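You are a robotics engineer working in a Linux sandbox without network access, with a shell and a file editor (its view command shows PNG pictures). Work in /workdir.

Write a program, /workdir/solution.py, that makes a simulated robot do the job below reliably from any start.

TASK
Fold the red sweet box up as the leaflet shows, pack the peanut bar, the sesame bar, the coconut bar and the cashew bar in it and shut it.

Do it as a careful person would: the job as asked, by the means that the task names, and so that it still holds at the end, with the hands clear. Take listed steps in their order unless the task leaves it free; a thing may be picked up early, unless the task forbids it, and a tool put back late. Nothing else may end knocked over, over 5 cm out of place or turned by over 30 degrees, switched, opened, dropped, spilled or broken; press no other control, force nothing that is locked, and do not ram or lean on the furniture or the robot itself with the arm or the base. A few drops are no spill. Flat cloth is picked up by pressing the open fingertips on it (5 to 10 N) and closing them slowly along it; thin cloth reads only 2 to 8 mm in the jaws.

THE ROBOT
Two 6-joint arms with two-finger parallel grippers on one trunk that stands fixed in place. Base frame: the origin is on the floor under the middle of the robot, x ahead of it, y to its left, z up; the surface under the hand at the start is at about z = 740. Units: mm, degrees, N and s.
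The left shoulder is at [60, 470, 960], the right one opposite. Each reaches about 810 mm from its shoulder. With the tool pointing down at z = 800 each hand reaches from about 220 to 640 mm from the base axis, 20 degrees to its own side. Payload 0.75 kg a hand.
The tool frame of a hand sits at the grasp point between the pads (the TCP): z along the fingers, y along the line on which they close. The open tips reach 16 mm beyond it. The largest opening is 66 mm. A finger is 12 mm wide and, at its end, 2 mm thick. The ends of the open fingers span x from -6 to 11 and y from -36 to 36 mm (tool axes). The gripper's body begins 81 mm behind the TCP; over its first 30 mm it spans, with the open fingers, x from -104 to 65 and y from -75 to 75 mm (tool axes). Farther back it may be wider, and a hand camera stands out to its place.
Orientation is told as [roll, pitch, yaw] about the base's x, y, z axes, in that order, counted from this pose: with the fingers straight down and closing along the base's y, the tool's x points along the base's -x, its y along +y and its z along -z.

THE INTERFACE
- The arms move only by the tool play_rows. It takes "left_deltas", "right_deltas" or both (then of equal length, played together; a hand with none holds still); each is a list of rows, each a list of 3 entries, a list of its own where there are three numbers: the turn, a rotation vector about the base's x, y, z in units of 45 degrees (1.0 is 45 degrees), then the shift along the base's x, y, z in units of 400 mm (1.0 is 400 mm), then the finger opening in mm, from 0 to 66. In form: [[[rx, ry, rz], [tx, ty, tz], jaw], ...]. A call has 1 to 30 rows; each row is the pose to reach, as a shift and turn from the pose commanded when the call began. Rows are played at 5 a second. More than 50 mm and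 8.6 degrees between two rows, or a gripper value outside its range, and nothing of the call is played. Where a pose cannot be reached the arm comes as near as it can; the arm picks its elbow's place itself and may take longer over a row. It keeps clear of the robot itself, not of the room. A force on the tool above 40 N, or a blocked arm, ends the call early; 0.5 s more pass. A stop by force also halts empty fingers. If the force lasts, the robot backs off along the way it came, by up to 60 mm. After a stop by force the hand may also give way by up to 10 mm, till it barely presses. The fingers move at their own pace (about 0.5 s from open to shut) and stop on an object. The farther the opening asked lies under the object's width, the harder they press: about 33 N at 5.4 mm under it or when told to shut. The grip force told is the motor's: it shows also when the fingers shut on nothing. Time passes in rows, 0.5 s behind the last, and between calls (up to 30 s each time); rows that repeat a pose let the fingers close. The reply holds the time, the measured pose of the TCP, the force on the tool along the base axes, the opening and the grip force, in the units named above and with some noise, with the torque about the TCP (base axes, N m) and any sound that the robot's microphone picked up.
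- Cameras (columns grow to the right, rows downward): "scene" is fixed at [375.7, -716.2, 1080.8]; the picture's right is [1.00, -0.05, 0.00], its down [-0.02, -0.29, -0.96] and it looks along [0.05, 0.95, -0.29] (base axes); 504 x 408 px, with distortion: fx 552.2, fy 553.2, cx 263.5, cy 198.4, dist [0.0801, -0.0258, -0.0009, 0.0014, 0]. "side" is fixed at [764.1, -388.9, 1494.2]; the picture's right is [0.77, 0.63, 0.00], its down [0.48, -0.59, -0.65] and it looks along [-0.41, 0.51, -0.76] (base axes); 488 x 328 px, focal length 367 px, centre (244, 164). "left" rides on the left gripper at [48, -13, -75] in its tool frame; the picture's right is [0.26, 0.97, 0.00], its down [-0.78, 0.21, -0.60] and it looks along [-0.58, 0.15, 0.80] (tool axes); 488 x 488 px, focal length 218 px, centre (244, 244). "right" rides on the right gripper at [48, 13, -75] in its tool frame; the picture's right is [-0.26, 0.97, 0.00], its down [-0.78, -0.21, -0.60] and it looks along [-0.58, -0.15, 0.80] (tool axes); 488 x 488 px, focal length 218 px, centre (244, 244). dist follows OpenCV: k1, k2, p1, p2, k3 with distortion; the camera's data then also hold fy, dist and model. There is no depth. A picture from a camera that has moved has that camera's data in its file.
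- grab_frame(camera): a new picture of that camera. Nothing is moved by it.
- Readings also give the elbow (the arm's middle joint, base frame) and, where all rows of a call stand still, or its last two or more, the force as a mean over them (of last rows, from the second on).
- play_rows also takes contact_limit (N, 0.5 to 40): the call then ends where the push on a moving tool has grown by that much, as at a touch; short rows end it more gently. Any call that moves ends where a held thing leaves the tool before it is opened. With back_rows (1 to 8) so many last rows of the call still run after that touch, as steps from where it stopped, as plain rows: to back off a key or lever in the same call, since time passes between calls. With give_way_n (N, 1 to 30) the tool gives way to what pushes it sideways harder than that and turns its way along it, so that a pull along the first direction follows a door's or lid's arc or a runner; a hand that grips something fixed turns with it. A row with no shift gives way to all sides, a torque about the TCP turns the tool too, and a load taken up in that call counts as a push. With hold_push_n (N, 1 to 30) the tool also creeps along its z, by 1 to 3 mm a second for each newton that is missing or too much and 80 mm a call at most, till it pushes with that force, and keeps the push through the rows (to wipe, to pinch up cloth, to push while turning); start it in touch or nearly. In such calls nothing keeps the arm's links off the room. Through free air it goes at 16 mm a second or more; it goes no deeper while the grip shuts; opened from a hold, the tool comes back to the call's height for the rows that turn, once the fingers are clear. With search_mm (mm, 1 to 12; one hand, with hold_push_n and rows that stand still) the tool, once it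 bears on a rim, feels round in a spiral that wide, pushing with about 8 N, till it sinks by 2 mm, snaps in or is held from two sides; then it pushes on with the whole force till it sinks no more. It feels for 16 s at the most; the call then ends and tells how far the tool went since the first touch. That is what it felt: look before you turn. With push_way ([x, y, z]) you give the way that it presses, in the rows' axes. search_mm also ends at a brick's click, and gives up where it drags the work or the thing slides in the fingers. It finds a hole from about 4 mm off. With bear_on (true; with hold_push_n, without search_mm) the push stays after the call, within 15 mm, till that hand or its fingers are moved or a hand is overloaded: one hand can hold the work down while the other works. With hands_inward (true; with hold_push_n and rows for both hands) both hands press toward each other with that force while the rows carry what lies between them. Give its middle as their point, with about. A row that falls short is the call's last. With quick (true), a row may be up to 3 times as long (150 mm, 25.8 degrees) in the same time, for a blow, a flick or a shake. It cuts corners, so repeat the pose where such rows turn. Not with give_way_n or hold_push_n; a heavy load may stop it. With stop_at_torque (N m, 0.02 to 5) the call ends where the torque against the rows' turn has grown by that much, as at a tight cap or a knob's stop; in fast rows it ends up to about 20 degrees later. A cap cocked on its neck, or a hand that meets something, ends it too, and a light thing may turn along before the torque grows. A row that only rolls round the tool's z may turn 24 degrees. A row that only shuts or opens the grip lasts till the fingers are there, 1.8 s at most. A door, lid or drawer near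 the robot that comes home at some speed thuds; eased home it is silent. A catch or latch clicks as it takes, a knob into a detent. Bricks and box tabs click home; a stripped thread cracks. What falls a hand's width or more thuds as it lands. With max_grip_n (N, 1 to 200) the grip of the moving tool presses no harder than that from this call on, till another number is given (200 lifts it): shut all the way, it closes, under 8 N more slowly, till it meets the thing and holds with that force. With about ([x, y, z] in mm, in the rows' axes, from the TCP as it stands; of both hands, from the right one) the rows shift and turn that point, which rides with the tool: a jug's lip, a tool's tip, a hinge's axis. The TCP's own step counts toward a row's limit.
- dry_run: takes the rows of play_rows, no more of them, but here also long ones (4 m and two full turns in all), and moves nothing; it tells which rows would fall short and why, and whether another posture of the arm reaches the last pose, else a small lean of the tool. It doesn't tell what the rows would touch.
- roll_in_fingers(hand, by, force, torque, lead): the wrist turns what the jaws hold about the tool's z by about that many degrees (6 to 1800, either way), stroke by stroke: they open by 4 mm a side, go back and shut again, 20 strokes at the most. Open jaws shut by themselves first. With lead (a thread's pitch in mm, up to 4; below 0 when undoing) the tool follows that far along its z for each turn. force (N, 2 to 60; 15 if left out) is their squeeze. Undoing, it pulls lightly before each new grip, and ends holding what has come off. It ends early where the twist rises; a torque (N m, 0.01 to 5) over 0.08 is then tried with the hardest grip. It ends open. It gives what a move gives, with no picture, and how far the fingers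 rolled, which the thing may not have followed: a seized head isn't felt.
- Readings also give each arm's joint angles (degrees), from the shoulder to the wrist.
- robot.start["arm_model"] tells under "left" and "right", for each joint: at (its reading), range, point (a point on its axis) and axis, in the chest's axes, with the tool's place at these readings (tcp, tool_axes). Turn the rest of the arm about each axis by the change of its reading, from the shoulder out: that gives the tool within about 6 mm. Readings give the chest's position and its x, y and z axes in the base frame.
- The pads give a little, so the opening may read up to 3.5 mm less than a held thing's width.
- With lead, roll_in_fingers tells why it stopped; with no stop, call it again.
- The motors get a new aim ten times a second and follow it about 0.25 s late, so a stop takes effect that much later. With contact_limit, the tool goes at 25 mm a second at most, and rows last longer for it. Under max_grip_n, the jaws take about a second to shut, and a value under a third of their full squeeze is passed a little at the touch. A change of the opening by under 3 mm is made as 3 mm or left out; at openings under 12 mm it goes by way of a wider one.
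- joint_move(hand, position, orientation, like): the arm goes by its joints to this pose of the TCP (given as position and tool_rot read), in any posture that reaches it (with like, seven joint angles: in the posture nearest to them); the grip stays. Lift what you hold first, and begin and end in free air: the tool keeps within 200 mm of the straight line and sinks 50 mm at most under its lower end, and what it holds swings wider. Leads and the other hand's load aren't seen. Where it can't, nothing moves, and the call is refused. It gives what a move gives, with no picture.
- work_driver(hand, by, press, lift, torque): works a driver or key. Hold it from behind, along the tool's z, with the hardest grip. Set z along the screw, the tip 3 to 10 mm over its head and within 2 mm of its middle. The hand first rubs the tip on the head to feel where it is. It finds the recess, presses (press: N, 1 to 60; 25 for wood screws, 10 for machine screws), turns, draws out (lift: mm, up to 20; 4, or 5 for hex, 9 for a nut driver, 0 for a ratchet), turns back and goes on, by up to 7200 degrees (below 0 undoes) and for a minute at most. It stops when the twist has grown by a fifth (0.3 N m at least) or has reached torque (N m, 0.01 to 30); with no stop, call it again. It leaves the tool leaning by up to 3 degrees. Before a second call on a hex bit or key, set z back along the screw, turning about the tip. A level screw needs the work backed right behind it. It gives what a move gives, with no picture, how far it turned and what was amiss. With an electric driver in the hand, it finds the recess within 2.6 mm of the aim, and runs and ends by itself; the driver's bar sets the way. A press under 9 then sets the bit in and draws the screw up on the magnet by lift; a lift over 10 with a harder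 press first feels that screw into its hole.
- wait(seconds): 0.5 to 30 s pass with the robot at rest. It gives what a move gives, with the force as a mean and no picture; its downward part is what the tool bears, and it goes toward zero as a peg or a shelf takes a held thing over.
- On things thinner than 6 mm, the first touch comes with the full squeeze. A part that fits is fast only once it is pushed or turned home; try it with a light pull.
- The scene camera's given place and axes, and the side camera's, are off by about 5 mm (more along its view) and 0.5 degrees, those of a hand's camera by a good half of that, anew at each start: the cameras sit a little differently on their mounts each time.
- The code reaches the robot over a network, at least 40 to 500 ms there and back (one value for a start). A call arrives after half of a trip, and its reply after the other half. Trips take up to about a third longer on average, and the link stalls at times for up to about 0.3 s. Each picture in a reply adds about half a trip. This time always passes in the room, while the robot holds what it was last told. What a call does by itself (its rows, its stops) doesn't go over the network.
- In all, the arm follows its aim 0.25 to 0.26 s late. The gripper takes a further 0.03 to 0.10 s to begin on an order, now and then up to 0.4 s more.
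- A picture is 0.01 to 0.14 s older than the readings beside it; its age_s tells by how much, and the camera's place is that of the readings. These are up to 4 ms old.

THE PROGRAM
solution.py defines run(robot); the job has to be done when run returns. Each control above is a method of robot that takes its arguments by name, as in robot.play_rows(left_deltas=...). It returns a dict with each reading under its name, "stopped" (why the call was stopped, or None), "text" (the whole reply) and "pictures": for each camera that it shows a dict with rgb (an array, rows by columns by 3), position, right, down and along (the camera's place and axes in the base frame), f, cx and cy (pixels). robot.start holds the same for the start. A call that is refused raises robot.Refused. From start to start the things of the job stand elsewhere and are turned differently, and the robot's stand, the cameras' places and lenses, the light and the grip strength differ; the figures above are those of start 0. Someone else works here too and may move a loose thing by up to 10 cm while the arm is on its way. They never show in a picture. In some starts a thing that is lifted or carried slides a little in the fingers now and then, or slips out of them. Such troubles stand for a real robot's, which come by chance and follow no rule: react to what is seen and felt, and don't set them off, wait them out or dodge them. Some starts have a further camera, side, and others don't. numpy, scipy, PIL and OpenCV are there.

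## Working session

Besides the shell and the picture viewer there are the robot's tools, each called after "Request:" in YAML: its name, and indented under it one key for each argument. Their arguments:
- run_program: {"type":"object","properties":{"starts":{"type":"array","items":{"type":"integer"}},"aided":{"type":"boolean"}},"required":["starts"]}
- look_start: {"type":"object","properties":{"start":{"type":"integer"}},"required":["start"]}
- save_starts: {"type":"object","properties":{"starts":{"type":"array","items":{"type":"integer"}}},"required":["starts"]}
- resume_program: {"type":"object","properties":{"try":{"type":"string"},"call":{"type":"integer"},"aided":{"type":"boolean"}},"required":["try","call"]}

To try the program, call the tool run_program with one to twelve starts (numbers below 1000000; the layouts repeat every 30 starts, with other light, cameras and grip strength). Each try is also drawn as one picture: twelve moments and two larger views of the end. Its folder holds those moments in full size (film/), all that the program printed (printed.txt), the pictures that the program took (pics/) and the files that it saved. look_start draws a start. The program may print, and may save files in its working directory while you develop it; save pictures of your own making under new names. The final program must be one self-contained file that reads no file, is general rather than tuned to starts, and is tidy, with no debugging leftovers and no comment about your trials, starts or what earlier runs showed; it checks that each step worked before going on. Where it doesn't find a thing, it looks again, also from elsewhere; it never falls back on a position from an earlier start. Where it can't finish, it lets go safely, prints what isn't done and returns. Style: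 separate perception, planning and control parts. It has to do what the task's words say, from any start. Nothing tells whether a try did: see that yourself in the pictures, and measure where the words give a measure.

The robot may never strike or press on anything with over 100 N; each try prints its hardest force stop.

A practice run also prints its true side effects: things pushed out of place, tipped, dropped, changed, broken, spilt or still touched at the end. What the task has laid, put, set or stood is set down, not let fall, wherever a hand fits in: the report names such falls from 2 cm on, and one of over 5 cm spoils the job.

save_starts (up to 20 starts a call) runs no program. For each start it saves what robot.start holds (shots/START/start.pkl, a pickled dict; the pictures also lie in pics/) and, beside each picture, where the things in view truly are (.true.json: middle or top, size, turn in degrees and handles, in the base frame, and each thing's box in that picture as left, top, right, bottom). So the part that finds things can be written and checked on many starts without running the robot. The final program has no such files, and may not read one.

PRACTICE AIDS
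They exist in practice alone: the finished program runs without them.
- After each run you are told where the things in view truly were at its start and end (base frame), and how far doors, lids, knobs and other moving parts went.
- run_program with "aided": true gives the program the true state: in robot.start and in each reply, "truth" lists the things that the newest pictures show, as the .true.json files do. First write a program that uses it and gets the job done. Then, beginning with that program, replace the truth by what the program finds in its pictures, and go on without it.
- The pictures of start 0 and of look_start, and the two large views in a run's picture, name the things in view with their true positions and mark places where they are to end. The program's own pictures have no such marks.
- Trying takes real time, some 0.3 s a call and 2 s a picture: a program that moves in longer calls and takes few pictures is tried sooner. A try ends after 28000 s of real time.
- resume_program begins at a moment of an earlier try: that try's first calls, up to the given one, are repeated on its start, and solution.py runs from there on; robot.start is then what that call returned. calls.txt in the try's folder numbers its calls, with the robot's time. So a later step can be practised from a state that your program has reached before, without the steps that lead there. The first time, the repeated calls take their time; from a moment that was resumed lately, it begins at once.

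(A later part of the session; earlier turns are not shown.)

```bash
cd /workdir && cat src/00_head.py src/10_models.py src/30_control.py
```

```text
"""Fold the red sweet box as the leaflet shows, pack the four bars in it and shut it.

Parts: models (box, hand, arm), perception, control, planning, the job.
Units: mm, degrees, N.  Box axes: u towards the lid, v to the left, w up.
"""
from contextlib import suppress

import cv2
import numpy as np
from scipy.ndimage import map_coordinates
from scipy.optimize import minimize
from scipy.spatial import cKDTree
from scipy.spatial.transform import Rotation

HANDS = ("left", "right")
SIGN = {"left": 1, "right": -1}
OTHER = {"left": "right", "right": "left"}
TABLE = 740.0
UP = np.array([0.0, 0.0, 1.0])
DOWNWARD = np.diag([-1.0, 1.0, -1.0])
FLIP = np.array([1.0, -1.0, 1.0])
DEG = np.pi / 180


class Trouble(Exception):
    """An action did not go as planned."""


def vec(*values):
    return np.array(values, float)


def unit(v):
    return np.asarray(v, float) / np.linalg.norm(v)


def turn(rotvec):
    """Rotation matrix of a rotation vector given in degrees."""
    return cv2.Rodrigues(np.asarray(rotvec, float) * DEG)[0]


def turn_of(R):
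    """Rotation vector, in degrees, of a rotation matrix."""
    return Rotation.from_matrix(R).as_rotvec(degrees=True)


def attitude(roll, pitch, yaw):
    return turn((0, 0, yaw)) @ turn((0, pitch, 0)) @ turn((roll, 0, 0)) @ DOWNWARD


def leaning(tilt, toward, yaw=0.0):
    """Axes of a hand that points down at this yaw and then leans its wrist towards a compass angle."""
    return turn(tilt * vec(-sind(toward), cosd(toward), 0)) @ attitude(0, 0, yaw)


def squared_up(M):
    u, _, v = np.linalg.svd(np.asarray(M, float))
    return u @ v


def skew(v):
    return np.array([[0, -v[2], v[1]], [v[2], 0, -v[0]], [-v[1], v[0], 0]])


def wrap(angle, period=360.0):
    return (angle + period / 2) % period - period / 2


def lattice(xs, ys, z):
    """Points over all pairs of these x and y, as an array of rows by columns by 3."""
    x, y = np.meshgrid(xs, ys)
    return np.stack([x, y, np.full(x.shape, float(z))], -1)


def cosd(a):
    return np.cos(a * DEG)


def sind(a):
    return np.sin(a * DEG)


# ======================================================================== models

CARD = 3.0


def blank_panels():
    """name -> (parent, point on the crease, crease axis, outline), all as the blank lies flat."""
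    def strip(u0, u1, v0, v1=None):
        return [(u0, -v0), (u1, -(v1 or v0)), (u1, v1 or v0), (u0, v0)]

    panels = {
        "base": (None, (0, 0), (1, 0), strip(-62.6, 62.6, 101.5)),
        "front": ("base", (-62.6, 0), (0, 1), strip(-103.7, -62.6, 101.5)),
        "top": ("front", (-103.7, 0), (0, 1), strip(-110.4, -103.7, 98.8)),
        "inner": ("top", (-110.4, 0), (0, 1), strip(-148.5, -110.4, 96, 98.8)),
        "back": ("base", (62.6, 0), (0, -1), strip(62.6, 103.4, 101.5)),
        "lid": ("back", (103.4, 0), (0, -1), strip(103.4, 218.9, 97.1)),
        "flap": ("lid", (218.9, 0), (0, -1), strip(218.9, 251.2, 93, 81)),
    }
    for hand, s in SIGN.items():
        def mirrored(*points):
            return [(u, s * v) for u, v in points][::s]

        panels[hand + " side"] = ("base", (0, s * 101.5), (s, 0), mirrored(
            (-59.2, 101.5), (59.2, 101.5), (59.2, 142.7), (-59.2, 142.7)))
        panels[hand + " front ear"] = (hand + " side", (-59.2, 0), (0, 1), mirrored(
            (-112.4, 104), (-59.2, 104), (-59.2, 141.2), (-92, 141.2), (-112.4, 131)))
        panels[hand + " back ear"] = (hand + " side", (59.2, 0), (0, -1), mirrored(
            (59.2, 104), (107.6, 104), (107.6, 131), (88, 141.2), (59.2, 141.2)))
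        panels[hand + " wing"] = ("lid", (0, s * 97.1), (s, 0), mirrored(
            (109.5, 97.1), (211, 97.1), (199, 130.2), (147, 130.2), (132, 123.5), (119, 112.5)))
    return panels


PANELS = blank_panels()
INDEX = {name: i for i, name in enumerate(PANELS)}
OUTLINES = [np.array(panel[3], float) for panel in PANELS.values()]


def carried_by():
    """[i, j] tells whether folding crease j moves panel i."""
    table = np.zeros((len(PANELS), len(PANELS)), bool)
    for name, i in INDEX.items():
        while name != "base":
            table[i, INDEX[name]] = True
            name = PANELS[name][0]
    return table


def rim_samples(step=4.0):
    """Rows of (panel, u, v, du, dv) along all outlines."""
    rows = []
    for i, outline in enumerate(OUTLINES):
        for a, b in zip(outline, np.roll(outline, -1, 0)):
            n = max(1, int(np.linalg.norm(b - a) / step))
            rows += [(i, *(a + (b - a) * (k + 0.5) / n), *unit(b - a)) for k in range(n)]
    return np.array(rows)


def half_spaces(outline):
    edge = np.roll(outline, -1, 0) - outline
    sides = np.c_[edge[:, 1], -edge[:, 0], np.zeros(len(edge))] / np.linalg.norm(edge, axis=1)[:, None]
    return np.vstack([sides, UP, -UP]), np.r_[(sides[:, :2] * outline).sum(1), CARD, 0]


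CARRIED_BY = carried_by()
RIM = rim_samples()
RIM_PANEL = RIM[:, 0].astype(int)
SOLIDS = [half_spaces(outline) for outline in OUTLINES]
CUT = np.array([sum((normals[:-2] @ vec(u + dv, v - du, 0) < offsets[:-2]).all() for normals, offsets in SOLIDS) == 0
                for _, u, v, du, dv in RIM])


class Box:
    """The box in one state: x, y, z, two tilts and yaw of its base, then the crease angles."""

    def __init__(self, state):
        self.state = np.array(state, float)
        self.p = self.state[:3]
        self.yaw = self.state[5]
        self.R = turn((*self.state[3:5], 0)) @ turn((0, 0, self.yaw))
        axes, origins, pivots, hinges = [], [], [], []
        for i, (parent, crease, axis, _) in enumerate(PANELS.values()):
            R, t = (axes[INDEX[parent]], origins[INDEX[parent]]) if parent else (self.R, self.p)
            crease, axis = vec(*crease, CARD / 2), vec(*axis, 0)
            fold = turn(axis * (self.state[5 + i] if parent else 0))
            pivots.append(R @ crease + t)
            hinges.append(R @ axis)
            axes.append(R @ fold)
            origins.append(t + R @ (crease - fold @ crease))
        self.axes, self.origins = np.array(axes), np.array(origins)
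        self.pivots, self.hinges = np.array(pivots), np.array(hinges)

    def __getitem__(self, name):
        """A crease's angle; "curl" is that from the front wall to the inner wall, 180 when it is doubled."""
        return self["top"] + self["inner"] if name == "curl" else self.state[5 + INDEX[name]]

    def folded(self, angles):
        state = self.state.copy()
        for name, angle in angles.items():
            state[5 + INDEX[name]] = angle
        return Box(state)

    def moved(self, x, y, yaw):
        return Box(np.r_[x, y, self.state[2:5], yaw, self.state[6:]])

    def tipped(self, wall, angle):
        """The box with its base tipped up about the crease of a wall that stays where it is."""
        pivot, spin = self.pivots[INDEX[wall]], -angle * self.hinges[INDEX[wall]]
        pose = np.r_[pivot + turn(spin) @ (self.p - pivot), self.state[3:5] + spin[:2]]
        return Box(np.r_[pose, self.state[5:]]).folded({wall: self[wall] + angle})

    def at(self, u, v, w=0.0, panel="base"):
        """Where a point given on the flat blank is now; w is 0 on the outer face."""
        return self.axes[INDEX[panel]] @ vec(u, v, w) + self.origins[INDEX[panel]]

    def local(self, points):
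        return (points - self.p) @ self.R

    def rim(self, w=CARD / 2):
        """Points along the outlines of all panels."""
        flat = np.c_[RIM[:, 1:3], np.full(len(RIM), w)]
        return np.einsum("nij,nj->ni", self.axes[RIM_PANEL], flat) + self.origins[RIM_PANEL]

    def off(self, other):
        """How far any point of this box lies from the same point of the other."""
        return np.linalg.norm(self.rim() - other.rim(), axis=1).max()

    def distances(self, points):
        """For each panel, roughly how near the nearest of these points comes to it."""
        return vec(*[((points - t) @ R @ normals.T - offsets).max(1).min()
                     for R, t, (normals, offsets) in zip(self.axes, self.origins, SOLIDS)])

    def first_hit(self, eye, rays):
        """For rays eye + t * ray: the panel met first (or -1) and its t."""
        nearest, panel = np.full(len(rays), np.inf), np.full(len(rays), -1)
        for i, (normals, offsets) in enumerate(SOLIDS):
            slope = rays @ self.axes[i] @ normals.T
            slope[np.abs(slope) < 1e-9] = 1e-9
            t = (offsets - normals @ ((eye - self.origins[i]) @ self.axes[i])) / slope
            enter, leave = np.where(slope < 0, t, -np.inf).max(1), np.where(slope > 0, t, np.inf).min(1)
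            hit = (enter < leave) & (enter > 0) & (enter < nearest)
            nearest[hit], panel[hit] = enter[hit], i
        return panel, nearest


FLAT = Box(np.r_[0, 0, TABLE, np.zeros(2 + len(PANELS))])
BLANK_AREA = sum(cv2.contourArea(np.float32(outline)) for outline in OUTLINES)

TIP_X, TIP_Z = 2.8, 15.6
TIP = vec(TIP_X, 0, TIP_Z)


def shell(*sections, step=9.0):
    """Points on a solid given by its cross-sections (z, x from, x to, y from, y to)."""
    def spaced(a, b, length):
        return np.linspace(a, b, 2 + int(length / step))

    points = []
    for a, b in zip(sections, sections[1:]):
        for z, x0, x1, y0, y1 in spaced(a, b, abs(b[0] - a[0])):
            points += [(x, y, z) for x in spaced(x0, x1, x1 - x0) for y in spaced(y0, y1, y1 - y0)
                       if x in (x0, x1) or y in (y0, y1) or z in (sections[0][0], sections[-1][0])]
    return np.array(points)


FINGER = shell((TIP_Z, -2.3, 7.9, 0, 2.4), (-25, -21, 19, 3.3, 19), (-48, -31, 28, 5, 25), (-81, -24, 20, 6, 27), step=5)
BLOCKS = [shell((z0, *section), (z1, *section), step=12) for z0, z1, *section in (
    (-77, -105, -33, 22, -75, 75), (-72, -97, 22, 65, -28, 28), (-98, -140, -105, -38, -25, 25),
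    (-105, -225, -40, 28, -36, 36))]
GRIPPER = np.vstack(BLOCKS)
BALL = np.array([unit(p) for p in shell((-1, -1, 1, -1, 1), (1, -1, 1, -1, 1), step=0.6)])
STAND_FRONT, STAND_TOP, LEAFLET_FOOT = 178.0, 833.0, 598.0
SHOULDER, SHOULDER_RADIUS = vec(60, 470), 103.0

HUES = {"peanut bar": (25, 13), "sesame bar": (271, 25), "coconut bar": (130, 22), "cashew bar": (219, 22)}
BAR, LABEL = vec(82, 34, 17), vec(60, 28)
BAR_SHELL = shell(*((z, -BAR[0] / 2, BAR[0] / 2, -BAR[1] / 2, BAR[1] / 2) for z in (0, BAR[2])), step=6)
BAR_MIDDLE = BAR[2] / 2 * UP


class Bar:
    """A bar: the middle of its underside if it lay flat, and the direction of its length.

    One that has fallen may also be pitched, and rolled about its length.
    """

    def __init__(self, x, y, z, yaw, pitch=0.0, roll=0.0, fallen=False):
        self.p, self.yaw, self.pitch, self.roll, self.fallen = vec(x, y, z), yaw, pitch, roll, fallen
        self.R = turn((0, 0, yaw)) @ turn((0, pitch, 0))
        self.axes = self.R @ turn((roll, 0, 0))
        self.width = BAR[1] * abs(cosd(roll)) + BAR[2] * abs(sind(roll))

    def outline(self, points=BAR_SHELL):
        return (points - BAR_MIDDLE) @ self.axes.T + self.p + BAR_MIDDLE

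    def off(self, other):
        return np.linalg.norm(self.p - other.p) + BAR[0] / 2 * abs(sind(self.yaw - other.yaw))

    def facing(self, yaw):
        """The same bar, told from the end that is nearer to this direction."""
        way = 1 if cosd(self.yaw - yaw) >= 0 else -1
        return Bar(*self.p, yaw + wrap(self.yaw - yaw, 180), way * self.pitch, way * self.roll, self.fallen)


def hand_parts(jaw):
    """Points over the two fingers and the blocks of a hand with this opening, in its tool frame."""
    finger = FINGER + vec(0, jaw / 2, 0)
    return [finger, finger * vec(1, -1, 1), *BLOCKS]


def camera_mount(hand):
    """Nominal place and axes (right, down, along as columns) of a hand's camera in its tool frame."""
    s = SIGN[hand]
    axes = [[s * 0.2555, 0.9668, 0], [-0.7755, s * 0.205, -0.597], [-0.5773, s * 0.1523, 0.8022]]
    return vec(48.2, -s * 13.1, -74.4), squared_up(np.transpose(axes))


class Chain:
    """Kinematics of one arm by its readings, from the robot's own description."""

    def __init__(self, model, chest, chest_axes):
        used = [0, 1, 3, 4, 5, 6]
        R = squared_up(np.transpose(chest_axes))
        self.at = np.array(model["at"])[used]
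        self.limits = np.array(model["range"])[used].T
        self.points = np.array(model["point"])[used] @ R.T + chest
        self.axes = np.array([unit(R @ model["axis"][j]) for j in used])
        self.tcp = R @ model["tcp"] + chest
        self.tool = R @ squared_up(np.transpose(model["tool_axes"]))

    def frames(self, q):
        R, t, points, axes = np.eye(3), np.zeros(3), [], []
        for angle, point, axis in zip(q - self.at, self.points, self.axes):
            points.append(R @ point + t)
            axes.append(R @ axis)
            step = turn(axis * angle)
            t = t + R @ (point - step @ point)
            R = R @ step
        return R @ self.tcp + t, R @ self.tool, np.array(points), np.array(axes)

    def pose(self, q):
        return self.frames(q)[:2]

    def jacobian(self, q, point=None):
        """mm and degrees of a point riding on the tool, for each degree of each joint."""
        p, _, points, axes = self.frames(q)
        return np.vstack([np.cross(axes, (p if point is None else point) - points).T * DEG, axes.T])

    def solve(self, p, R, q):
        """Joint angles near q for this pose, and by how much they miss it."""
        weight = vec(1, 1, 1, 3, 3, 3)
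        for _ in range(40):
            p1, R1, points, axes = self.frames(q)
            miss = np.r_[p - p1, cv2.Rodrigues(R @ R1.T)[0].ravel() / DEG] * weight
            if np.abs(miss).max() < 0.02:
                break
            J = np.vstack([np.cross(axes, p1 - points).T * DEG, axes.T]) * weight[:, None]
            step = np.linalg.solve(J.T @ J + 0.003 * np.eye(6), J.T @ miss)
            q = np.clip(q + step * min(1, 18 / np.abs(step).max()), *self.limits)
        return q, np.linalg.norm(miss)


# ======================================================================= control

class Mirror:
    """The robot with left and right exchanged, so that one plan serves a box on either half of the table."""

    def __init__(self, robot):
        start = robot.start
        self.robot, self.Refused, self.start = robot, robot.Refused, self._reflect(start)
        self.start["chest position"] = FLIP * start["chest position"]
        self.start["chest axes"] = np.outer(FLIP, FLIP) * start["chest axes"]
        self.start["arm_model"] = {}
        for hand in HANDS:
            model = start["arm_model"][OTHER[hand]]
            self.start["arm_model"][hand] = {
                **model, "point": FLIP * model["point"], "axis": -FLIP * model["axis"], "tcp": FLIP * model["tcp"],
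                "tool_axes": np.outer(FLIP, FLIP) * model["tool_axes"]}

    @staticmethod
    def _reflect(reply):
        seen = {"stopped": reply.get("stopped"), "text": reply.get("text"), "pictures": {}}
        for hand in HANDS:
            for key, factor in (("_position", FLIP), ("_tool_rot", -FLIP), ("_force", FLIP), ("_torque", -FLIP),
                                ("_joint angles", 1), ("_finger_gap", 1), ("_gripper_force", 1)):
                if OTHER[hand] + key in reply:
                    seen[hand + key] = np.multiply(factor, reply[OTHER[hand] + key])
        for name, picture in (reply.get("pictures") or {}).items():
            rgb, dist = picture["rgb"], picture.get("dist")
            seen["pictures"][OTHER.get(name, name)] = {
                **picture, **{key: FLIP * picture[key] for key in ("position", "down", "along")},
                "right": -FLIP * picture["right"], "rgb": rgb[:, ::-1], "cx": rgb.shape[1] - picture["cx"],
                "dist": None if dist is None else vec(1, 1, 1, -1, 1) * dist}
        return seen

    def play_rows(self, left_deltas=None, right_deltas=None, **options):
        for key, rows in (("right_deltas", left_deltas), ("left_deltas", right_deltas)):
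            if rows:
                options[key] = [[(-FLIP * spin).tolist(), (FLIP * shift).tolist(), jaw] for spin, shift, jaw in rows]
        return self._reflect(self.robot.play_rows(**options))

    def grab_frame(self, camera):
        return self._reflect(self.robot.grab_frame(camera=OTHER.get(camera, camera)))

    def wait(self, seconds):
        return self._reflect(self.robot.wait(seconds=seconds))


class Pose:
    """A true pose of a hand: where its point (tool frame) is, its axes, its opening and its push.

    load holds points, in the tool frame, on a bar between the fingers.
    """

    def __init__(self, at, R, jaw=0.0, point=TIP, push=(0, 0, 0), load=None):
        self.at, self.R, self.jaw, self.point, self.push = vec(*at), R, float(jaw), point, vec(*push)
        self.load = load

    @property
    def tcp(self):
        return self.at - self.R @ self.point

    def but(self, **changes):
        return Pose(**{**vars(self), **changes})

    def shifted(self, shift):
        return self.but(at=self.at + shift)

    def turned(self, pivot, rotvec):
        return self.but(at=pivot + turn(rotvec) @ (self.at - pivot), R=turn(rotvec) @ self.R)

    def backed(self, distance):
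        return self.but(at=self.at - distance * self.R[:, 2], push=(0, 0, 0))

    def flipped(self):
        """The same place of the fingers with the hand turned half round."""
        return self.but(R=self.R @ np.diag([-1, -1, 1]), point=self.point * vec(-1, -1, 1) + vec(2 * TIP_X, 0, 0))

    def outline(self):
        parts = hand_parts(self.jaw) if self.load is None else [self.load, *hand_parts(BAR[1])]
        return np.vstack(parts) @ self.R.T + self.tcp

    def fingertips(self):
        points = np.vstack(hand_parts(self.jaw)[:2])
        return points[points[:, 2] > 3] @ self.R.T + self.tcp

    def toward(self, other, share):
        start = self.tcp + self.R @ other.point
        return Pose(start + (other.at - start) * share, turn(turn_of(other.R @ self.R.T) * share) @ self.R,
                    self.jaw + (other.jaw - self.jaw) * share, other.point,
                    self.push + (other.push - self.push) * share, other.load)

    def off(self, other):
        """A distance that takes in place, turn and opening."""
        return (np.linalg.norm(self.tcp - other.tcp) + 2 * np.linalg.norm(turn_of(self.R @ other.R.T))
                + 0.3 * abs(self.jaw - other.jaw))


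class Arm:
    """What is known of one arm: its readings, its command, and how the joints trail that command."""

    FRICTION = vec(0.17, 0.73, 0.42, 0.22, 0.27, 0.2)
    STIFFNESS = vec(70, 240, 250, 85, 250, 20) * 1000 * DEG ** 2
    WEIGHT = 9.0

    def __init__(self, hand, chain, reply):
        self.hand, self.chain = hand, chain
        self.read(reply)
        self.jaw = min(66.0, self.gap)
        self.offset, self.friction, self.lean = np.zeros(6), self.FRICTION.copy(), np.zeros(6)
        self.doubt = np.tile(np.diag([0.3, 0.05]) ** 2, (6, 1, 1))
        self.resync()

    def read(self, reply):
        hand = self.hand
        if hand + "_position" in reply:
            rough = np.array(reply[hand + "_joint angles"])[[0, 1, 3, 4, 5, 6]]
            pose = vec(*reply[hand + "_position"]), attitude(*reply[hand + "_tool_rot"])
            self.q = self.chain.solve(*pose, rough)[0]
            self.gap, self.grip = reply[hand + "_finger_gap"], reply[hand + "_gripper_force"]
            self.force, self.torque = vec(*reply[hand + "_force"]), vec(*reply[hand + "_torque"])

    def aim(self, q, lead=0.0):
        """The command that holds the joints at q against the hand's weight, led by further degrees."""
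        p, R = self.chain.pose(q)
        sag = self.WEIGHT * self.chain.jacobian(q, p - 100 * R[:, 2])[2] / self.STIFFNESS
        p, R = self.chain.pose(q + sag + lead)
        return p + self.offset[:3], turn(self.offset[3:]) @ R

    def give(self, point):
        """The mm by which this point of the hand yields to a newton, as a matrix."""
        J = self.chain.jacobian(self.q, point)[:3]
        return J / self.STIFFNESS @ J.T

    def resync(self):
        """The command is unknown after a call that ended early: start anew from the readings."""
        self.command = self.aim(self.q)
        self.doubt[:, 0, 0] += 0.5 ** 2
        self.goal = None

    def learn(self, wanted, travelled):
        """Correct the command's offset and the joints' friction by how far they ended from the wanted angles."""
        change = np.zeros((6, 2))
        for j in range(6):
            self.doubt[j, 0, 0] += 0.03 ** 2 + (0.001 * min(travelled, 150)) ** 2
            h = vec(1, self.lean[j])
            gain = self.doubt[j] @ h / (h @ self.doubt[j] @ h + 0.07 ** 2)
            change[j] = gain * (wanted[j] - self.q[j])
            self.doubt[j] -= np.outer(gain, h @ self.doubt[j])
        self.offset += self.chain.jacobian(self.q) @ change[:, 0]
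        self.friction = np.clip(self.friction + change[:, 1], 0.5 * self.FRICTION, 1.5 * self.FRICTION)


class Rig:
    """Moves the hands through true poses and takes pictures."""

    def __init__(self, robot):
        start = robot.start
        self.robot, self.reply = robot, start
        chains = {h: Chain(start["arm_model"][h], start["chest position"], start["chest axes"]) for h in HANDS}
        self.world = World(chains)
        self.arms = {h: Arm(h, chains[h], start) for h in HANDS}
        self.holds, self.clicked = {}, False

    def view(self, name, picture=None):
        view = View(name, picture or self.robot.grab_frame(camera=name)["pictures"][name])
        if name in HANDS:
            arm, (offset, axes) = self.arms[name], camera_mount(name)
            R = view.told_R @ axes.T
            view.q, view.gap = arm.chain.solve(view.told_eye - R @ offset, R, arm.q)[0], arm.gap
        self.world.place(view)
        for hand, arm in self.arms.items():
            view.cover(self.world.parts(hand, arm.q, arm.gap)[:2 if hand == name else None])
        return view

    def pose(self, hand, point=TIP):
        """Where the hand truly is."""
        arm = self.arms[hand]
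        p, R = self.world.tool(hand, arm.q)
        return Pose(p + R @ point, R, arm.jaw, point)

    def goal(self, hand):
        """Where the hand was last told to be."""
        return self.arms[hand].goal or self.pose(hand)

    def bulk(self, hand):
        """Points on a hand and, with a margin, around its forearm."""
        elbow, _, wrist = self.world.chains[hand].frames(self.arms[hand].q)[2][2:5]
        return np.vstack([self.goal(hand).outline(), *(p + 60 * BALL for p in np.linspace(elbow, wrist, 9))])

    def move(self, paths, step=30.0, swing=7.0, free=True, within=None, **options):
        """Take hands through their waypoints together, in rows of so many mm and degrees.

        free: the hands end touching nothing; within: then mend the last pose till it is that near (mm).
        Hands that do not end free are kept in holds.
        """
        paths = {h: [w] if isinstance(w, Pose) else list(w) for h, w in paths.items()}
        self.holds = {h: pose for h, pose in self.holds.items() if h not in paths}
        self._run(paths, step, swing, free, options)
        if not free:
            self.holds.update({h: w[-1] for h, w in paths.items()})
        for _ in range(3 if within else 0):
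            off = {h: w[-1:] for h, w in paths.items()
                   if np.linalg.norm(self.pose(h, w[-1].point).at - w[-1].at) > within}
            if not off or any(np.linalg.norm(self.arms[h].force) > 20 for h in off):
                break
            for hand in off:
                self.arms[hand].goal = None
            self._run(off, step, swing, True, options)

    def _run(self, paths, step, swing, free, options):
        """Play paths to their end; card that slips off a finger stops a call, and then the rest is played anew."""
        for _ in range(10):
            self._press_again()
            rows = self._interpolate(paths, step, swing)
            if self._play(rows, free, options):
                return
            carrying = free and any(w[-1].load is not None for w in rows.values())
            if carrying or "left the tool" not in (self.reply["stopped"] or ""):
                break
            here = {h: self.pose(h).but(jaw=self.arms[h].gap) for h in rows}
            reached = np.argmin(sum(vec(*map(here[h].off, rows[h])) for h in rows))
            paths = {h: w[min(reached + 1, len(w) - 1):] for h, w in rows.items()}
        raise Trouble(self.reply["stopped"] or "a pose was out of reach")

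    def _interpolate(self, paths, step, swing):
        now, rows = {h: self.goal(h) for h in paths}, {h: [] for h in paths}
        for k in range(max(map(len, paths.values()))):
            then = {h: w[min(k, len(w) - 1)] for h, w in paths.items()}
            n = max(max(np.linalg.norm(then[h].tcp - now[h].tcp) / step,
                        np.linalg.norm(turn_of(then[h].R @ now[h].R.T)) / swing,
                        np.linalg.norm(then[h].push - now[h].push) / 3) for h in paths)
            n = max(1, int(np.ceil(n - 0.05)))
            for h in paths:
                rows[h] += [now[h].toward(then[h], (i + 1) / n) for i in range(n)]
            now = then
        return rows

    def _commands(self, hand, poses, free):
        """Commanded poses that lead the joints by their friction; also the last wanted readings."""
        arm, commands = self.arms[hand], []
        q = arm.q if arm.goal is None else self.world.joints(hand, arm.goal.tcp, arm.goal.R, arm.q)[0]
        anchor = q.copy()
        for pose in poses:
            q, miss = self.world.joints(hand, pose.tcp, pose.R, q)
            if miss > 3:
                raise Trouble(f"the {hand} hand cannot reach {np.round(pose.at)}")
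            moved = np.abs(q - anchor) > 0.04
            arm.lean[moved], anchor[moved] = np.sign(q - anchor)[moved], q[moved]
            load = pose.push @ arm.chain.jacobian(q, pose.at)[:3] / arm.STIFFNESS
            commands.append((*arm.aim(q, load + arm.friction * arm.lean), pose.jaw))
        if free:
            commands += [commands[-1]] * 2 + [(*arm.aim(q), poses[-1].jaw)]
        return commands, q

    def _within_row_limits(self, commands):
        last, rows = {h: self.arms[h].command for h in commands}, {h: [] for h in commands}
        for row in zip(*commands.values()):
            steps = {h: (p - last[h][0], turn_of(R @ last[h][1].T), jaw) for h, (p, R, jaw) in zip(commands, row)}
            n = 1 + int(max(max(np.linalg.norm(shift) / 48, np.linalg.norm(spin) / 8.4)
                            for shift, spin, _ in steps.values()))
            for hand, (shift, spin, jaw) in steps.items():
                p, R = last[hand][:2]
                rows[hand] += [(p + shift * k / n, turn(spin * k / n) @ R, jaw) for k in range(1, n + 1)]
                last[hand] = rows[hand][-1]
        return rows

    def _play(self, rows, free, options):
        commands, wanted, before = {}, {}, {h: self.pose(h).at for h in rows}
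        for hand, poses in rows.items():
            if self.arms[hand].goal is None:
                self.arms[hand].lean[:] = 0
            commands[hand], wanted[hand] = self._commands(hand, poses, free)
        commands = self._within_row_limits(commands)
        while any(commands.values()):
            deltas = {}
            for hand, chunk in commands.items():
                arm = self.arms[hand]
                p0, R0 = arm.command
                deltas[hand + "_deltas"] = [[(turn_of(R @ R0.T) / 45).tolist(), ((p - p0) / 400).tolist(), jaw]
                                            for p, R, jaw in chunk[:30]]
                *arm.command, arm.jaw = chunk[:30][-1]
                commands[hand] = chunk[30:]
            if not self.call(self.robot.play_rows, **deltas, **options):
                for hand in HANDS if self.reply["stopped"] else rows:
                    self.arms[hand].resync()
                return False
        for hand, poses in rows.items():
            arm = self.arms[hand]
            arm.goal = poses[-1]
            if free:
                arm.learn(wanted[hand], np.linalg.norm(self.pose(hand).at - before[hand]))
        return True

    def _press_again(self):
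        """A stop slackens both arms, so a hand that was holding something has to press anew."""
        for _ in range(4):
            slack = {h: [pose] for h, pose in self.holds.items() if self.arms[h].goal is None}
            if slack:
                self._play(self._interpolate(slack, 10, 5), False, {})

    def call(self, control, **arguments):
        """Use a control of the robot and take in its readings; tells whether it ran to its end."""
        try:
            self.reply = control(**arguments)
        except self.robot.Refused as refusal:
            for arm in self.arms.values():
                arm.resync()
            raise Trouble(f"the robot refused a call: {refusal}") from refusal
        for arm in self.arms.values():
            arm.read(self.reply)
        self.clicked |= "click" in self.reply["text"]
        return not self.reply["stopped"] and "out of reach" not in self.reply["text"]
```

```bash
cd /workdir && cat src/60_folds.py
```

```text
class Folds(Moves):
    """The actions on the box.  Card springs back, so each crease is bent too far and held for a while.

    From the front wall on, the box lies with its front to the left hand and its lid to the right hand.
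    """

    def drag(self, place):
        """Slide the flat blank towards a place under two fingertips, turning it by 50 degrees at most."""
        path, paths = [self.box] + [step for step in slide_path(self.box, place) if abs(step.yaw - self.box.yaw) <= 50], {}
        for hand in HANDS:
            u, v = outermost_spot(path, SIGN[hand])
            self.press(hand, u, v, tilt=20, force=6)
            spots = [step.at(u, v, CARD + 1) for step in path]
            paths[hand] = [self.rig.goal(hand).but(at=b, push=2.5 * unit(b - a + 1e-6) - 6 * UP)
                           for a, b in zip(spots, spots[1:])]
        self.rig.move(paths, 12, free=False)
        self.world.assume(path[-1])
        self.let_go()

    def carry(self, place):
        """Take the box by its right side, unless that is close to the robot's stand, and slide it to a place."""
        hand = "right" if self.box.at(0, -101.5)[0] > STAND_FRONT + 37 else "left"
        s, path = SIGN[hand], [self.box, *slide_path(self.box, place)]
        grip = self.handy(hand, lambda k: on_panel(path[int(k)], hand + " side", 0, s * 124, CARD / 2, leaning(90, s * 90)),
                          0, len(path) - 1)
        self.pinch(hand, grip(0))
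        self.follow(hand, [grip(k).shifted(2 * UP) for k in range(1, len(path))], step=15)
        self.world.assume(path[-1])
        self.leave(hand, jaw=30)

    def break_edge(self, hand, more):
        """Push on the edge of a side with a pad and roll the side a little way off the table."""
        s, force = SIGN[hand], 17 + 2 * more
        self.press(OTHER[hand], 0, -s * 55, tilt=30, force=24)
        box = self.box

        def grip(reach, angle, tilt, push=0, lift=0):
            inward, up = vec(0, -s * cosd(angle), -sind(angle)), vec(0, -s * sind(angle), cosd(angle))
            return Pose(box.at(0, s * 101.5, 0.8) - box.R @ inward * reach, box.R @ leaning(tilt, s * 90), 66,
                        pad(s, 66), box.R @ (inward * push + up * lift))

        self.approach(hand, grip(52, 0, 8).shifted(8 * UP))
        self.rig.move({hand: grip(47, 0, 5)}, 3, within=0.6)
        stages = (0, 2, -1), (8, -4, 2), (16, -7, 3), (24, -11, 3), (30, -13, 3)
        self.follow(hand, [grip(46, 0, 4, 0, -3), grip(41, 0, 4, 6, -3)]
                    + [grip(41, angle, tilt, force, lift) for angle, tilt, lift in stages], step=3)
        self.dwell()
        self.rig.move({hand: [grip(43, 26, -9), grip(62, 22, 5)]}, 6)
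        self.suppose({hand + " side": 14})
        self.let_go()

    def raise_side(self, hand, more):
        """Put one fingertip under the side's raised edge and push the side over."""
        s, side, to = SIGN[hand], hand + " side", 142 + 5 * more
        self.press(OTHER[hand], 0, -s * 10, tilt=30)
        box = self.box
        outward = s * box.R[:, 1]
        poses = [scooping(box, side, (0, s * 142.7), outward, a, np.interp(a, (14, 45, 80), (6, 7, 11)), 7.5 * np.sqrt(a / to))
                 for a in [box[side], *angles(box[side], to)]]
        under = poses[0].but(push=(0, 0, 0))
        under = under.shifted(-min(5, under.at[2] - TABLE - 3) * UP)
        self.approach(hand, under.shifted(12 * outward), back=20, within=0.7)
        self.follow(hand, [under] + poses, step=4)
        self.dwell()
        self.follow(hand, [pose.but(push=(0, 0, 0)) for pose in poses[::-1] if pose.at[2] > TABLE + 12][:11], step=12)
        self.suppose({side: 87, hand + " front ear": -15, hand + " back ear": -15})
        self.leave(hand)
        self.leave(OTHER[hand])

    def swing(self, hand, panel, grip, to, opening=26.0, step=6.0):
        """Pinch a panel, bend it to this angle and bring it back to where it will stay; grip(angle) gives the pose."""
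        start, stays = self.box[panel], 0.63 * (to - 10)
        self.pinch(hand, grip(start), opening)
        self.follow(hand, [grip(a) for a in angles(start, to)], step)
        self.dwell()
        self.follow(hand, [grip(a) for a in angles(to, stays)], step)
        self.suppose({panel: stays})
        self.leave(hand, jaw=opening - 2)

    def fold_ears(self, hand, more):
        s = SIGN[hand]
        for end, ear in ((-1, hand + " front ear"), (1, hand + " back ear")):
            if self.box[ear] < 62:
                self.press(OTHER[hand], -end * 25, -s * 24, yaw=-s * 90)
                box, R = self.box, leaning(90, s * 90) @ turn((0, 0, 90 - 90 * end))
                self.swing(hand, ear, lambda a: on_panel(box.folded({ear: a}), ear, end * 91, s * 123, CARD / 2, R,
                                                         push=1.5 * sind(a) * UP), 136 + 4 * more)
        self.leave(OTHER[hand])

    def tip_base(self, more):
        """Hold the front wall down and tip the base up by its right side, so that the front's edge leaves the table."""
        self.press("left", -88, 0)
        box, by = self.box, 33 + 4 * more
        pivot, axis = box.pivots[INDEX["front"]], -box.hinges[INDEX["front"]]
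        grip = on_panel(box, "right side", 25, -122, CARD / 2, leaning(90, -90))
        grip = grip.turned(grip.at, -axis * by / 2)
        self.pinch("right", grip)
        poses = [grip.turned(pivot, axis * a).but(push=UP * 2 * a / by) for a in np.linspace(0, by, 6)]
        self.follow("right", poses)
        self.dwell()
        self.leave("left", back=60)
        self.follow("right", poses[::-1])
        self.suppose({"front": 16})
        self.leave("right", jaw=30)

    def crease_inner_wall(self, more):
        """Scoop the inner wall up, pinch it and bend it in while its crease is pressed on the table."""
        self.press("right", 88, 0, tilt=38, force=20)
        box = self.box
        along, curl = box.R[:, 0], max(0, box["curl"])
        rise = max(0, 46 - box["front"] - curl) / 30

        def pinching(state, push=(0, 0, 0)):
            return on_panel(state, "inner", -124, 0, CARD / 2, leaning(90, 180, 90), push=push)

        def grip(front, curl, push=(0, 0, 0)):
            return pinching(box.folded({"front": front, "top": 0, "inner": curl}), push)

        def lifted(share):
            """All four creases between the holding hand and the lifted edge give a little."""
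            share *= rise
            bent = box.folded({"front": box["front"] + 5 * share, "top": 8 * share, "inner": curl + 8 * share})
            return bent.tipped("back", 9 * share)

        def under(share, depth, jaw=30):
            R = pinching(lifted(1)).R
            return Pose(lifted(share).at(-148.5, 0, 0, "inner") + depth * R[:, 2], R, jaw, pad(-np.sign(R[2, 1]), jaw))

        if rise > 0.25:
            first = under(0, 10)
            first = first.shifted(-min(4, first.at[2] - TABLE - 3) * UP)
            self.approach("left", first.shifted(-16 * along), back=20)
            self.follow("left", [first, under(0.1, 13), under(0.6, 20)] + [under(1, 24.5, jaw) for jaw in (30, 20, 10, 3)]
                        + [pinching(lifted(1))] * 3, step=5)
        else:
            self.pinch("left", pinching(lifted(1)), 30)
        stages = (25, 25, 6, 4), (4, 48, 12, 6), (2, 80, 16, 6), (2, 126 + 4 * more, 18, 5)
        self.follow("left", [grip(f, c, -down * UP - out * along) for f, c, down, out in stages if c > curl], step=5)
        self.dwell()
        self.follow("left", [grip(20, 100, -4 * UP), grip(48, 76, 4 * along - 2 * UP)], step=5)
        self.dwell(4)
        self.follow("left", [grip(26, 72)])
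        self.suppose({"front": 24, "top": 16, "inner": 54})
        self.leave("left", jaw=30)

    def raise_front(self, more):
        """Push the front wall up against the ears with one fingertip."""
        self.press("right", 5, 0, force=22)
        box = self.box
        along = box.R[:, 0]

        def under(front, depth):
            return hooking(box, box.folded({"front": front}).at(-103.7 + depth, 0, 0, "front"), 180, 45, 66,
                           push=-UP * max(0, front - 45) / 12)

        first, force = under(box["front"], 8).shifted(-3 * UP), 3 * along
        self.approach("left", first.shifted(-18 * along), back=20)
        self.follow("left", [first], step=5)
        for front in (45, 60, 75, 87 + 2 * more):
            force = self.drive("left", under(front, 10), along, force + along)
        self.dwell()
        self.follow("left", [under(70, 10), under(45, 10).shifted(-5 * along)], step=8)
        self.suppose({"front": 53})
        self.leave("left")

    def roll_inner_wall(self):
        """Hold the front wall upright with one fingertip and roll the inner wall down with the other."""
        self.press("right", 46, 30, tilt=38, force=22)
        box = self.box
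        along, start = box.R[:, 0], min(box["curl"], 130)

        def state(front, curl):
            top = np.interp(curl, (60, 110, 180), (18, 28, 68))
            return box.folded({"front": front, "top": top, "inner": curl - top})

        def under(front, tilt):
            return hooking(box, state(front, start).at(-89.7, 60, 0, "front"), 180, tilt, 66, push=-2 * UP)

        def grip(curl, steeper=0):
            folded, deeper = state(np.interp(curl, (130, 175), (86, 90)), curl), np.interp(curl, (110, 160), (0, 7))
            outside = folded.at(-89.7 + deeper, 60, 0, "front")
            span = (folded.at(-130.4 - deeper, 60, 0, "inner") - outside) @ box.R
            return hooking(box, outside, 180, np.clip(np.arctan2(span[2], span[0]) / DEG + steeper, 0, 62), np.linalg.norm(span))

        first, force = under(box["front"], 46), 2 * along
        self.approach("left", first.shifted(-8 * along), back=20)
        self.follow("left", [first], step=4)
        for front, tilt in ((65, 48), (78, 53), (86, 57)):
            if front > box["front"] or front == 86:
                force = self.drive("left", under(front, tilt), along, force + along)
        force = force - 2 * UP
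        self.follow("left", [grip(start, 4).but(push=force)] * 3)
        for curl, forward, up in ((start + 8, -1, -1), (92, -1, -1), (104, -1, -1), (116, 0, -1), (130, 0, -1),
                                  (145, 1, -1), (160, 1, 0), (170, 1, 0), (179.5, 0, 1)):
            if curl >= start + 8:
                force = self.drive("left", grip(curl), [along, UP], force + forward * along + up * UP)
        self.follow("left", [self.rig.goal("left").but(jaw=0)] * 4)
        self.suppose({"front": 90, "top": 58, "inner": 120})

    def press_top(self):
        """Set the right fingertips on the top of the doubled front wall."""
        top = Pose(self.box.at(-58, -46, 48.5), self.box.R @ leaning(18, -80, 180))
        self.approach("right", top.shifted(6 * UP), via=self.box.R @ vec(80, 0, 15))
        self.follow("right", [top.but(push=-4 * UP)], step=3)
        return top

    def lock_front(self, more):
        """Double the front wall over the ears, and press its top down until the tabs click into the base."""
        rig = self.rig
        if self.box["front"] < 82:
            self.roll_inner_wall()
            grip = rig.goal("left")
            grip = grip.but(at=rig.pose("left", grip.point).at, push=-8 * UP)
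            self.follow("left", [grip])
            self.leave("right")
            self.look()
            top = self.press_top()
            for force, squeeze in ((13, 20), (18, 12), (22, 8), (26, 5)):
                rig.move({"right": [top.but(push=-force * UP)] * 2, "left": grip.but(push=-12 * UP)}, 3, free=False,
                         max_grip_n=squeeze)
                self.dwell(1)
            self.leave("left", jaw=30)
        else:
            top = self.press_top()
        self.suppose({"front": 89, "top": 86, "inner": 93})
        for force in (16, 21, 26, 29):
            heard = rig.clicked
            self.hold_front(70)
            rig.move({hand: rig.goal(hand).but(push=-force * UP) for hand in HANDS}, 3, free=False)
            self.dwell(1.5)
            if heard:
                break
        rig.move({"right": [top.shifted(shift) for shift in (4 * UP, 14 * UP, self.box.R @ vec(90, 0, 25))]}, 20)
        self.leave("left")

    def raise_back(self, more):
        """Tip the box to get a finger under the flap, then pull the lid up by it so that the back wall bends."""
        box = self.box
        along, flat = box.R[:, 0], box.at(251.2, 0, 0, "flap")[2] < TABLE + 15

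        def grip(back, lid, pull=0, lag=0):
            pose = on_panel(box.folded({"back": back, "lid": lid, "flap": -lag}), "flap", 231, -35, CARD / 2, leaning(90, 0, 90))
            return pose.but(push=-pull * pose.R[:, 2])

        def under(back, lid, depth, tilt, jaw=44):
            pose = hooking(box, box.folded({"back": back, "lid": lid}).at(251.2, -35, 0, "flap"), 0, tilt, jaw)
            return pose.backed(-depth)

        if flat:
            wall = Pose(box.at(-59.2, 0, 22), box.R @ leaning(0, 180, 90))
            self.pinch("left", wall, 30)
            self.follow("left", [wall.turned(box.at(-64, 0, 0), -box.R[:, 1] * a).but(push=-2 * UP) for a in (3, 6.5 + more)])
        else:
            self.press("left", 10, 45, tilt=27, force=22)
        first = hooking(box, box.at(240, -35, 6), 0, 44, 66) if flat else under(box["back"], box["lid"], 14, 44, 66).shifted(-8 * UP)
        self.approach("right", first.shifted(26 * along), back=20)
        self.follow("right", [first, first.shifted(10 * UP)], step=8)
        if flat:
            self.leave("left", jaw=30)
            self.press("left", 10, 45, tilt=27, force=22)
        back = max(23, box["back"] + 5)
        self.follow("right", [under(*stage) for stage in ((9, 7, 16, 48, 56), (16, 10, 19, 54)) if stage[0] > box["back"] + 5]
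                    + [under(back, 13, 20, 54, jaw) for jaw in (44, 30, 18, 8)] + [grip(back, 13)] * 3, step=8)
        self.follow("right", [grip(*stage) for stage in ((38, 16, 6, 6), (54, 19, 8, 12), (72, 20, 8, 16), (86, 19, 7, 18))], step=12)
        self.dwell()
        self.follow("right", [grip(70, 14, 0, 8), grip(50, 9)], step=15)
        self.suppose({"back": 47, "lid": 6})
        self.leave("right", jaw=30)

    def fold_wing(self, side, more):
        self.press("left", 10, 45, tilt=27, force=22)
        box, s, wing = self.box, SIGN[side], side + " wing"
        grip = self.handy("right", lambda a: on_panel(box.folded({wing: a}), wing, 190, s * 120, CARD / 2,
                                                      leaning(90, s * 10, s * 10 + 90)), box[wing], 118)
        self.swing("right", wing, grip, 118 + 3 * more, 24)

    def double_wing(self, side, more):
        """Squeeze a wing nearly flat on the lid, so that it stays square to it."""
        self.press("left", 10, 45, tilt=27, force=22)
        box, wing, to = self.box, side + " wing", min(176, 165 + 5 * more)
        grip = self.handy("right", lambda a: straddling(box, side, a), box[wing], to)
        across = box.R[:, 1]
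        force = -3 * SIGN[side] * across
        self.approach("right", grip(box[wing] - 20), back=35)
        for angle in (110, 135, 152, to):
            force = self.drive("right", grip(angle), across, force, most=12)
        self.dwell()
        self.follow("right", [grip(120), grip(85)], step=8)
        self.suppose({wing: 95})
        self.leave("right", jaw=56)

    def hold_front(self, v=40):
        self.press("left", -50, v, 44.5, tilt=48, force=20, toward=self.box.yaw + 180, yaw=self.box.yaw + 90)

    def fold_flap(self, more):
        self.hold_front()
        box, to = self.box, 105 + 4 * more
        self.swing("right", "flap", lambda a: on_panel(box.folded({"back": box["back"] - 7 * a / to, "flap": a}), "flap",
                                                       229, -30, CARD / 2, leaning(90, 0, 90)), to, 28, step=10)
        self.suppose({"back": box["back"] - 6})
        self.leave("left")

    def lid_grip(self, box, slope, back=86):
        """The right hand astride the lid's hinge, its fingertips on the back wall and on the lid; a level lid has slope 90."""
        folded = box.folded({"back": back, "lid": slope - back + 90})
        on_lid = folded.at(150.4, -15, 0, "lid")
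        span = (on_lid - folded.at(93.4, -15, 0, "back")) @ box.R
        return hooking(box, on_lid, 0, np.arctan2(span[2], -span[0]) / DEG, np.linalg.norm(span), upper=True)

    def lower_lid(self):
        """Push the lid over, swing a finger behind the back wall and bring the lid half down; returns the force it takes."""
        self.hold_front()
        box = self.box
        along, outside, raised = box.R[:, 0], -box.axes[INDEX["lid"]][:, 2], box["back"] + box["lid"]

        def touch(back, lid):
            reach, tilt = (np.interp(back + lid, (50, 68, 94, 116), values) for values in ((88, 82, 66, 54), (76, 68, 58, 48)))
            return hooking(box, box.folded({"back": back, "lid": lid}).at(103.4 + reach, -15, 0, "lid"), 0, tilt, 0, upper=True)

        self.approach("right", touch(box["back"], box["lid"]).shifted(10 * outside), back=40)
        self.follow("right", [touch(*stage) for stage in ((58, 9), (79, 13), (82, 30)) if sum(stage) > raised + 8]
                    + [hooking(box, box.at(41, -15, 79), 0, tilt, jaw, upper=True, push=-3 * along)
                       for tilt, jaw in ((36, 0), (34, 30), (34, 66), (34, 66), (52, 66))], step=10)
        force = self.drive("right", self.lid_grip(box, 55), [along, UP], -2 * along - 3 * UP, most=10)
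        self.suppose({"back": 86, "lid": 59})
        self.dwell(4)
        self.leave("left", back=60)
        return force

    def tuck_flap(self, force, more):
        """Bend the flap in with the left fingertip while the lid comes down, till it is behind the front wall."""
        rig, box = self.rig, self.box
        along, ways, fold = box.R[:, 0], [box.R[:, 0], UP], 107 + 5 * more

        def guide(slope, flap):
            folded = box.folded({"back": 86, "lid": slope + 4, "flap": flap})
            tilt = np.interp(slope + flap, (60, 110), (12, 48))
            return Pose(folded.at(236.9 - more, 0, -1, "flap"), box.R @ leaning(tilt, 180, 90))

        first = box["back"] + box["lid"] - 90, box["flap"]
        self.approach("left", guide(*first).shifted(-6 * box.axes[INDEX["flap"]][:, 2]), back=35)
        forces = {"left": np.zeros(3), "right": force}
        for slope, flap, added in ((55, 25, 0), (56, 52, 0), (58, 82, 4), (62, fold - 5, 2), (68, fold, 1), (74, fold, 0),
                                   (78, fold - 4, 0)):
            if flap > first[1] + 10:
                forces = {"left": forces["left"] + added * along, "right": forces["right"] - 0.7 * added * along}
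                forces = self.drive_hands({"left": guide(slope, flap), "right": self.lid_grip(box, slope)}, ways, forces, 18)
        out = rig.goal("left").but(push=(0, 0, 0)).shifted(-14 * along)
        rig.move({"left": [out, out.backed(30)], "right": self.lid_grip(box, 81).but(push=force)}, 7, free=False)
        self.suppose({"back": 86, "lid": 85, "flap": 92})
        self.leave("left")

    def shut_lid(self, more):
        """Lower the lid, tuck the flap in and press the lid home; if the flap is not in, let the lid rise again."""
        force = self.lower_lid()
        self.look(("lid", "flap"))
        self.tuck_flap(force, more)
        self.look(("lid",))
        box = self.box
        if more < 2 and not flap_tucked(box, self.rig.view("left")):
            self.follow("right", [self.lid_grip(box, slope) for slope in (70, 55)])
            self.suppose({"back": 52, "lid": 48, "flap": 62})
            self.leave("right", jaw=66, back=100)
            return
        top, forces = Pose(box.at(-42, 0, 72), box.R @ leaning(40, 180, 90)), {"left": np.zeros(3), "right": force}
        self.approach("left", top)
        for height, slope, back in ((54, 84, 87), (48, 86, 89), (44.5 - more, 88, 90)):
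            poses = {"left": top.but(at=box.at(-42, 0, height)), "right": self.lid_grip(box, slope, back)}
            forces = self.drive_hands(poses, [box.R[:, 0], UP], forces, most=12)
        self.dwell()
        self.suppose({"back": 89, "lid": 92, "flap": 88})
        self.leave("right", jaw=min(66, self.rig.goal("right").jaw + 6), back=25)
        self.rig.move({"right": self.rig.goal("right").shifted(80 * box.R[:, 0] + 50 * UP)})
        self.leave("left", back=70)
```

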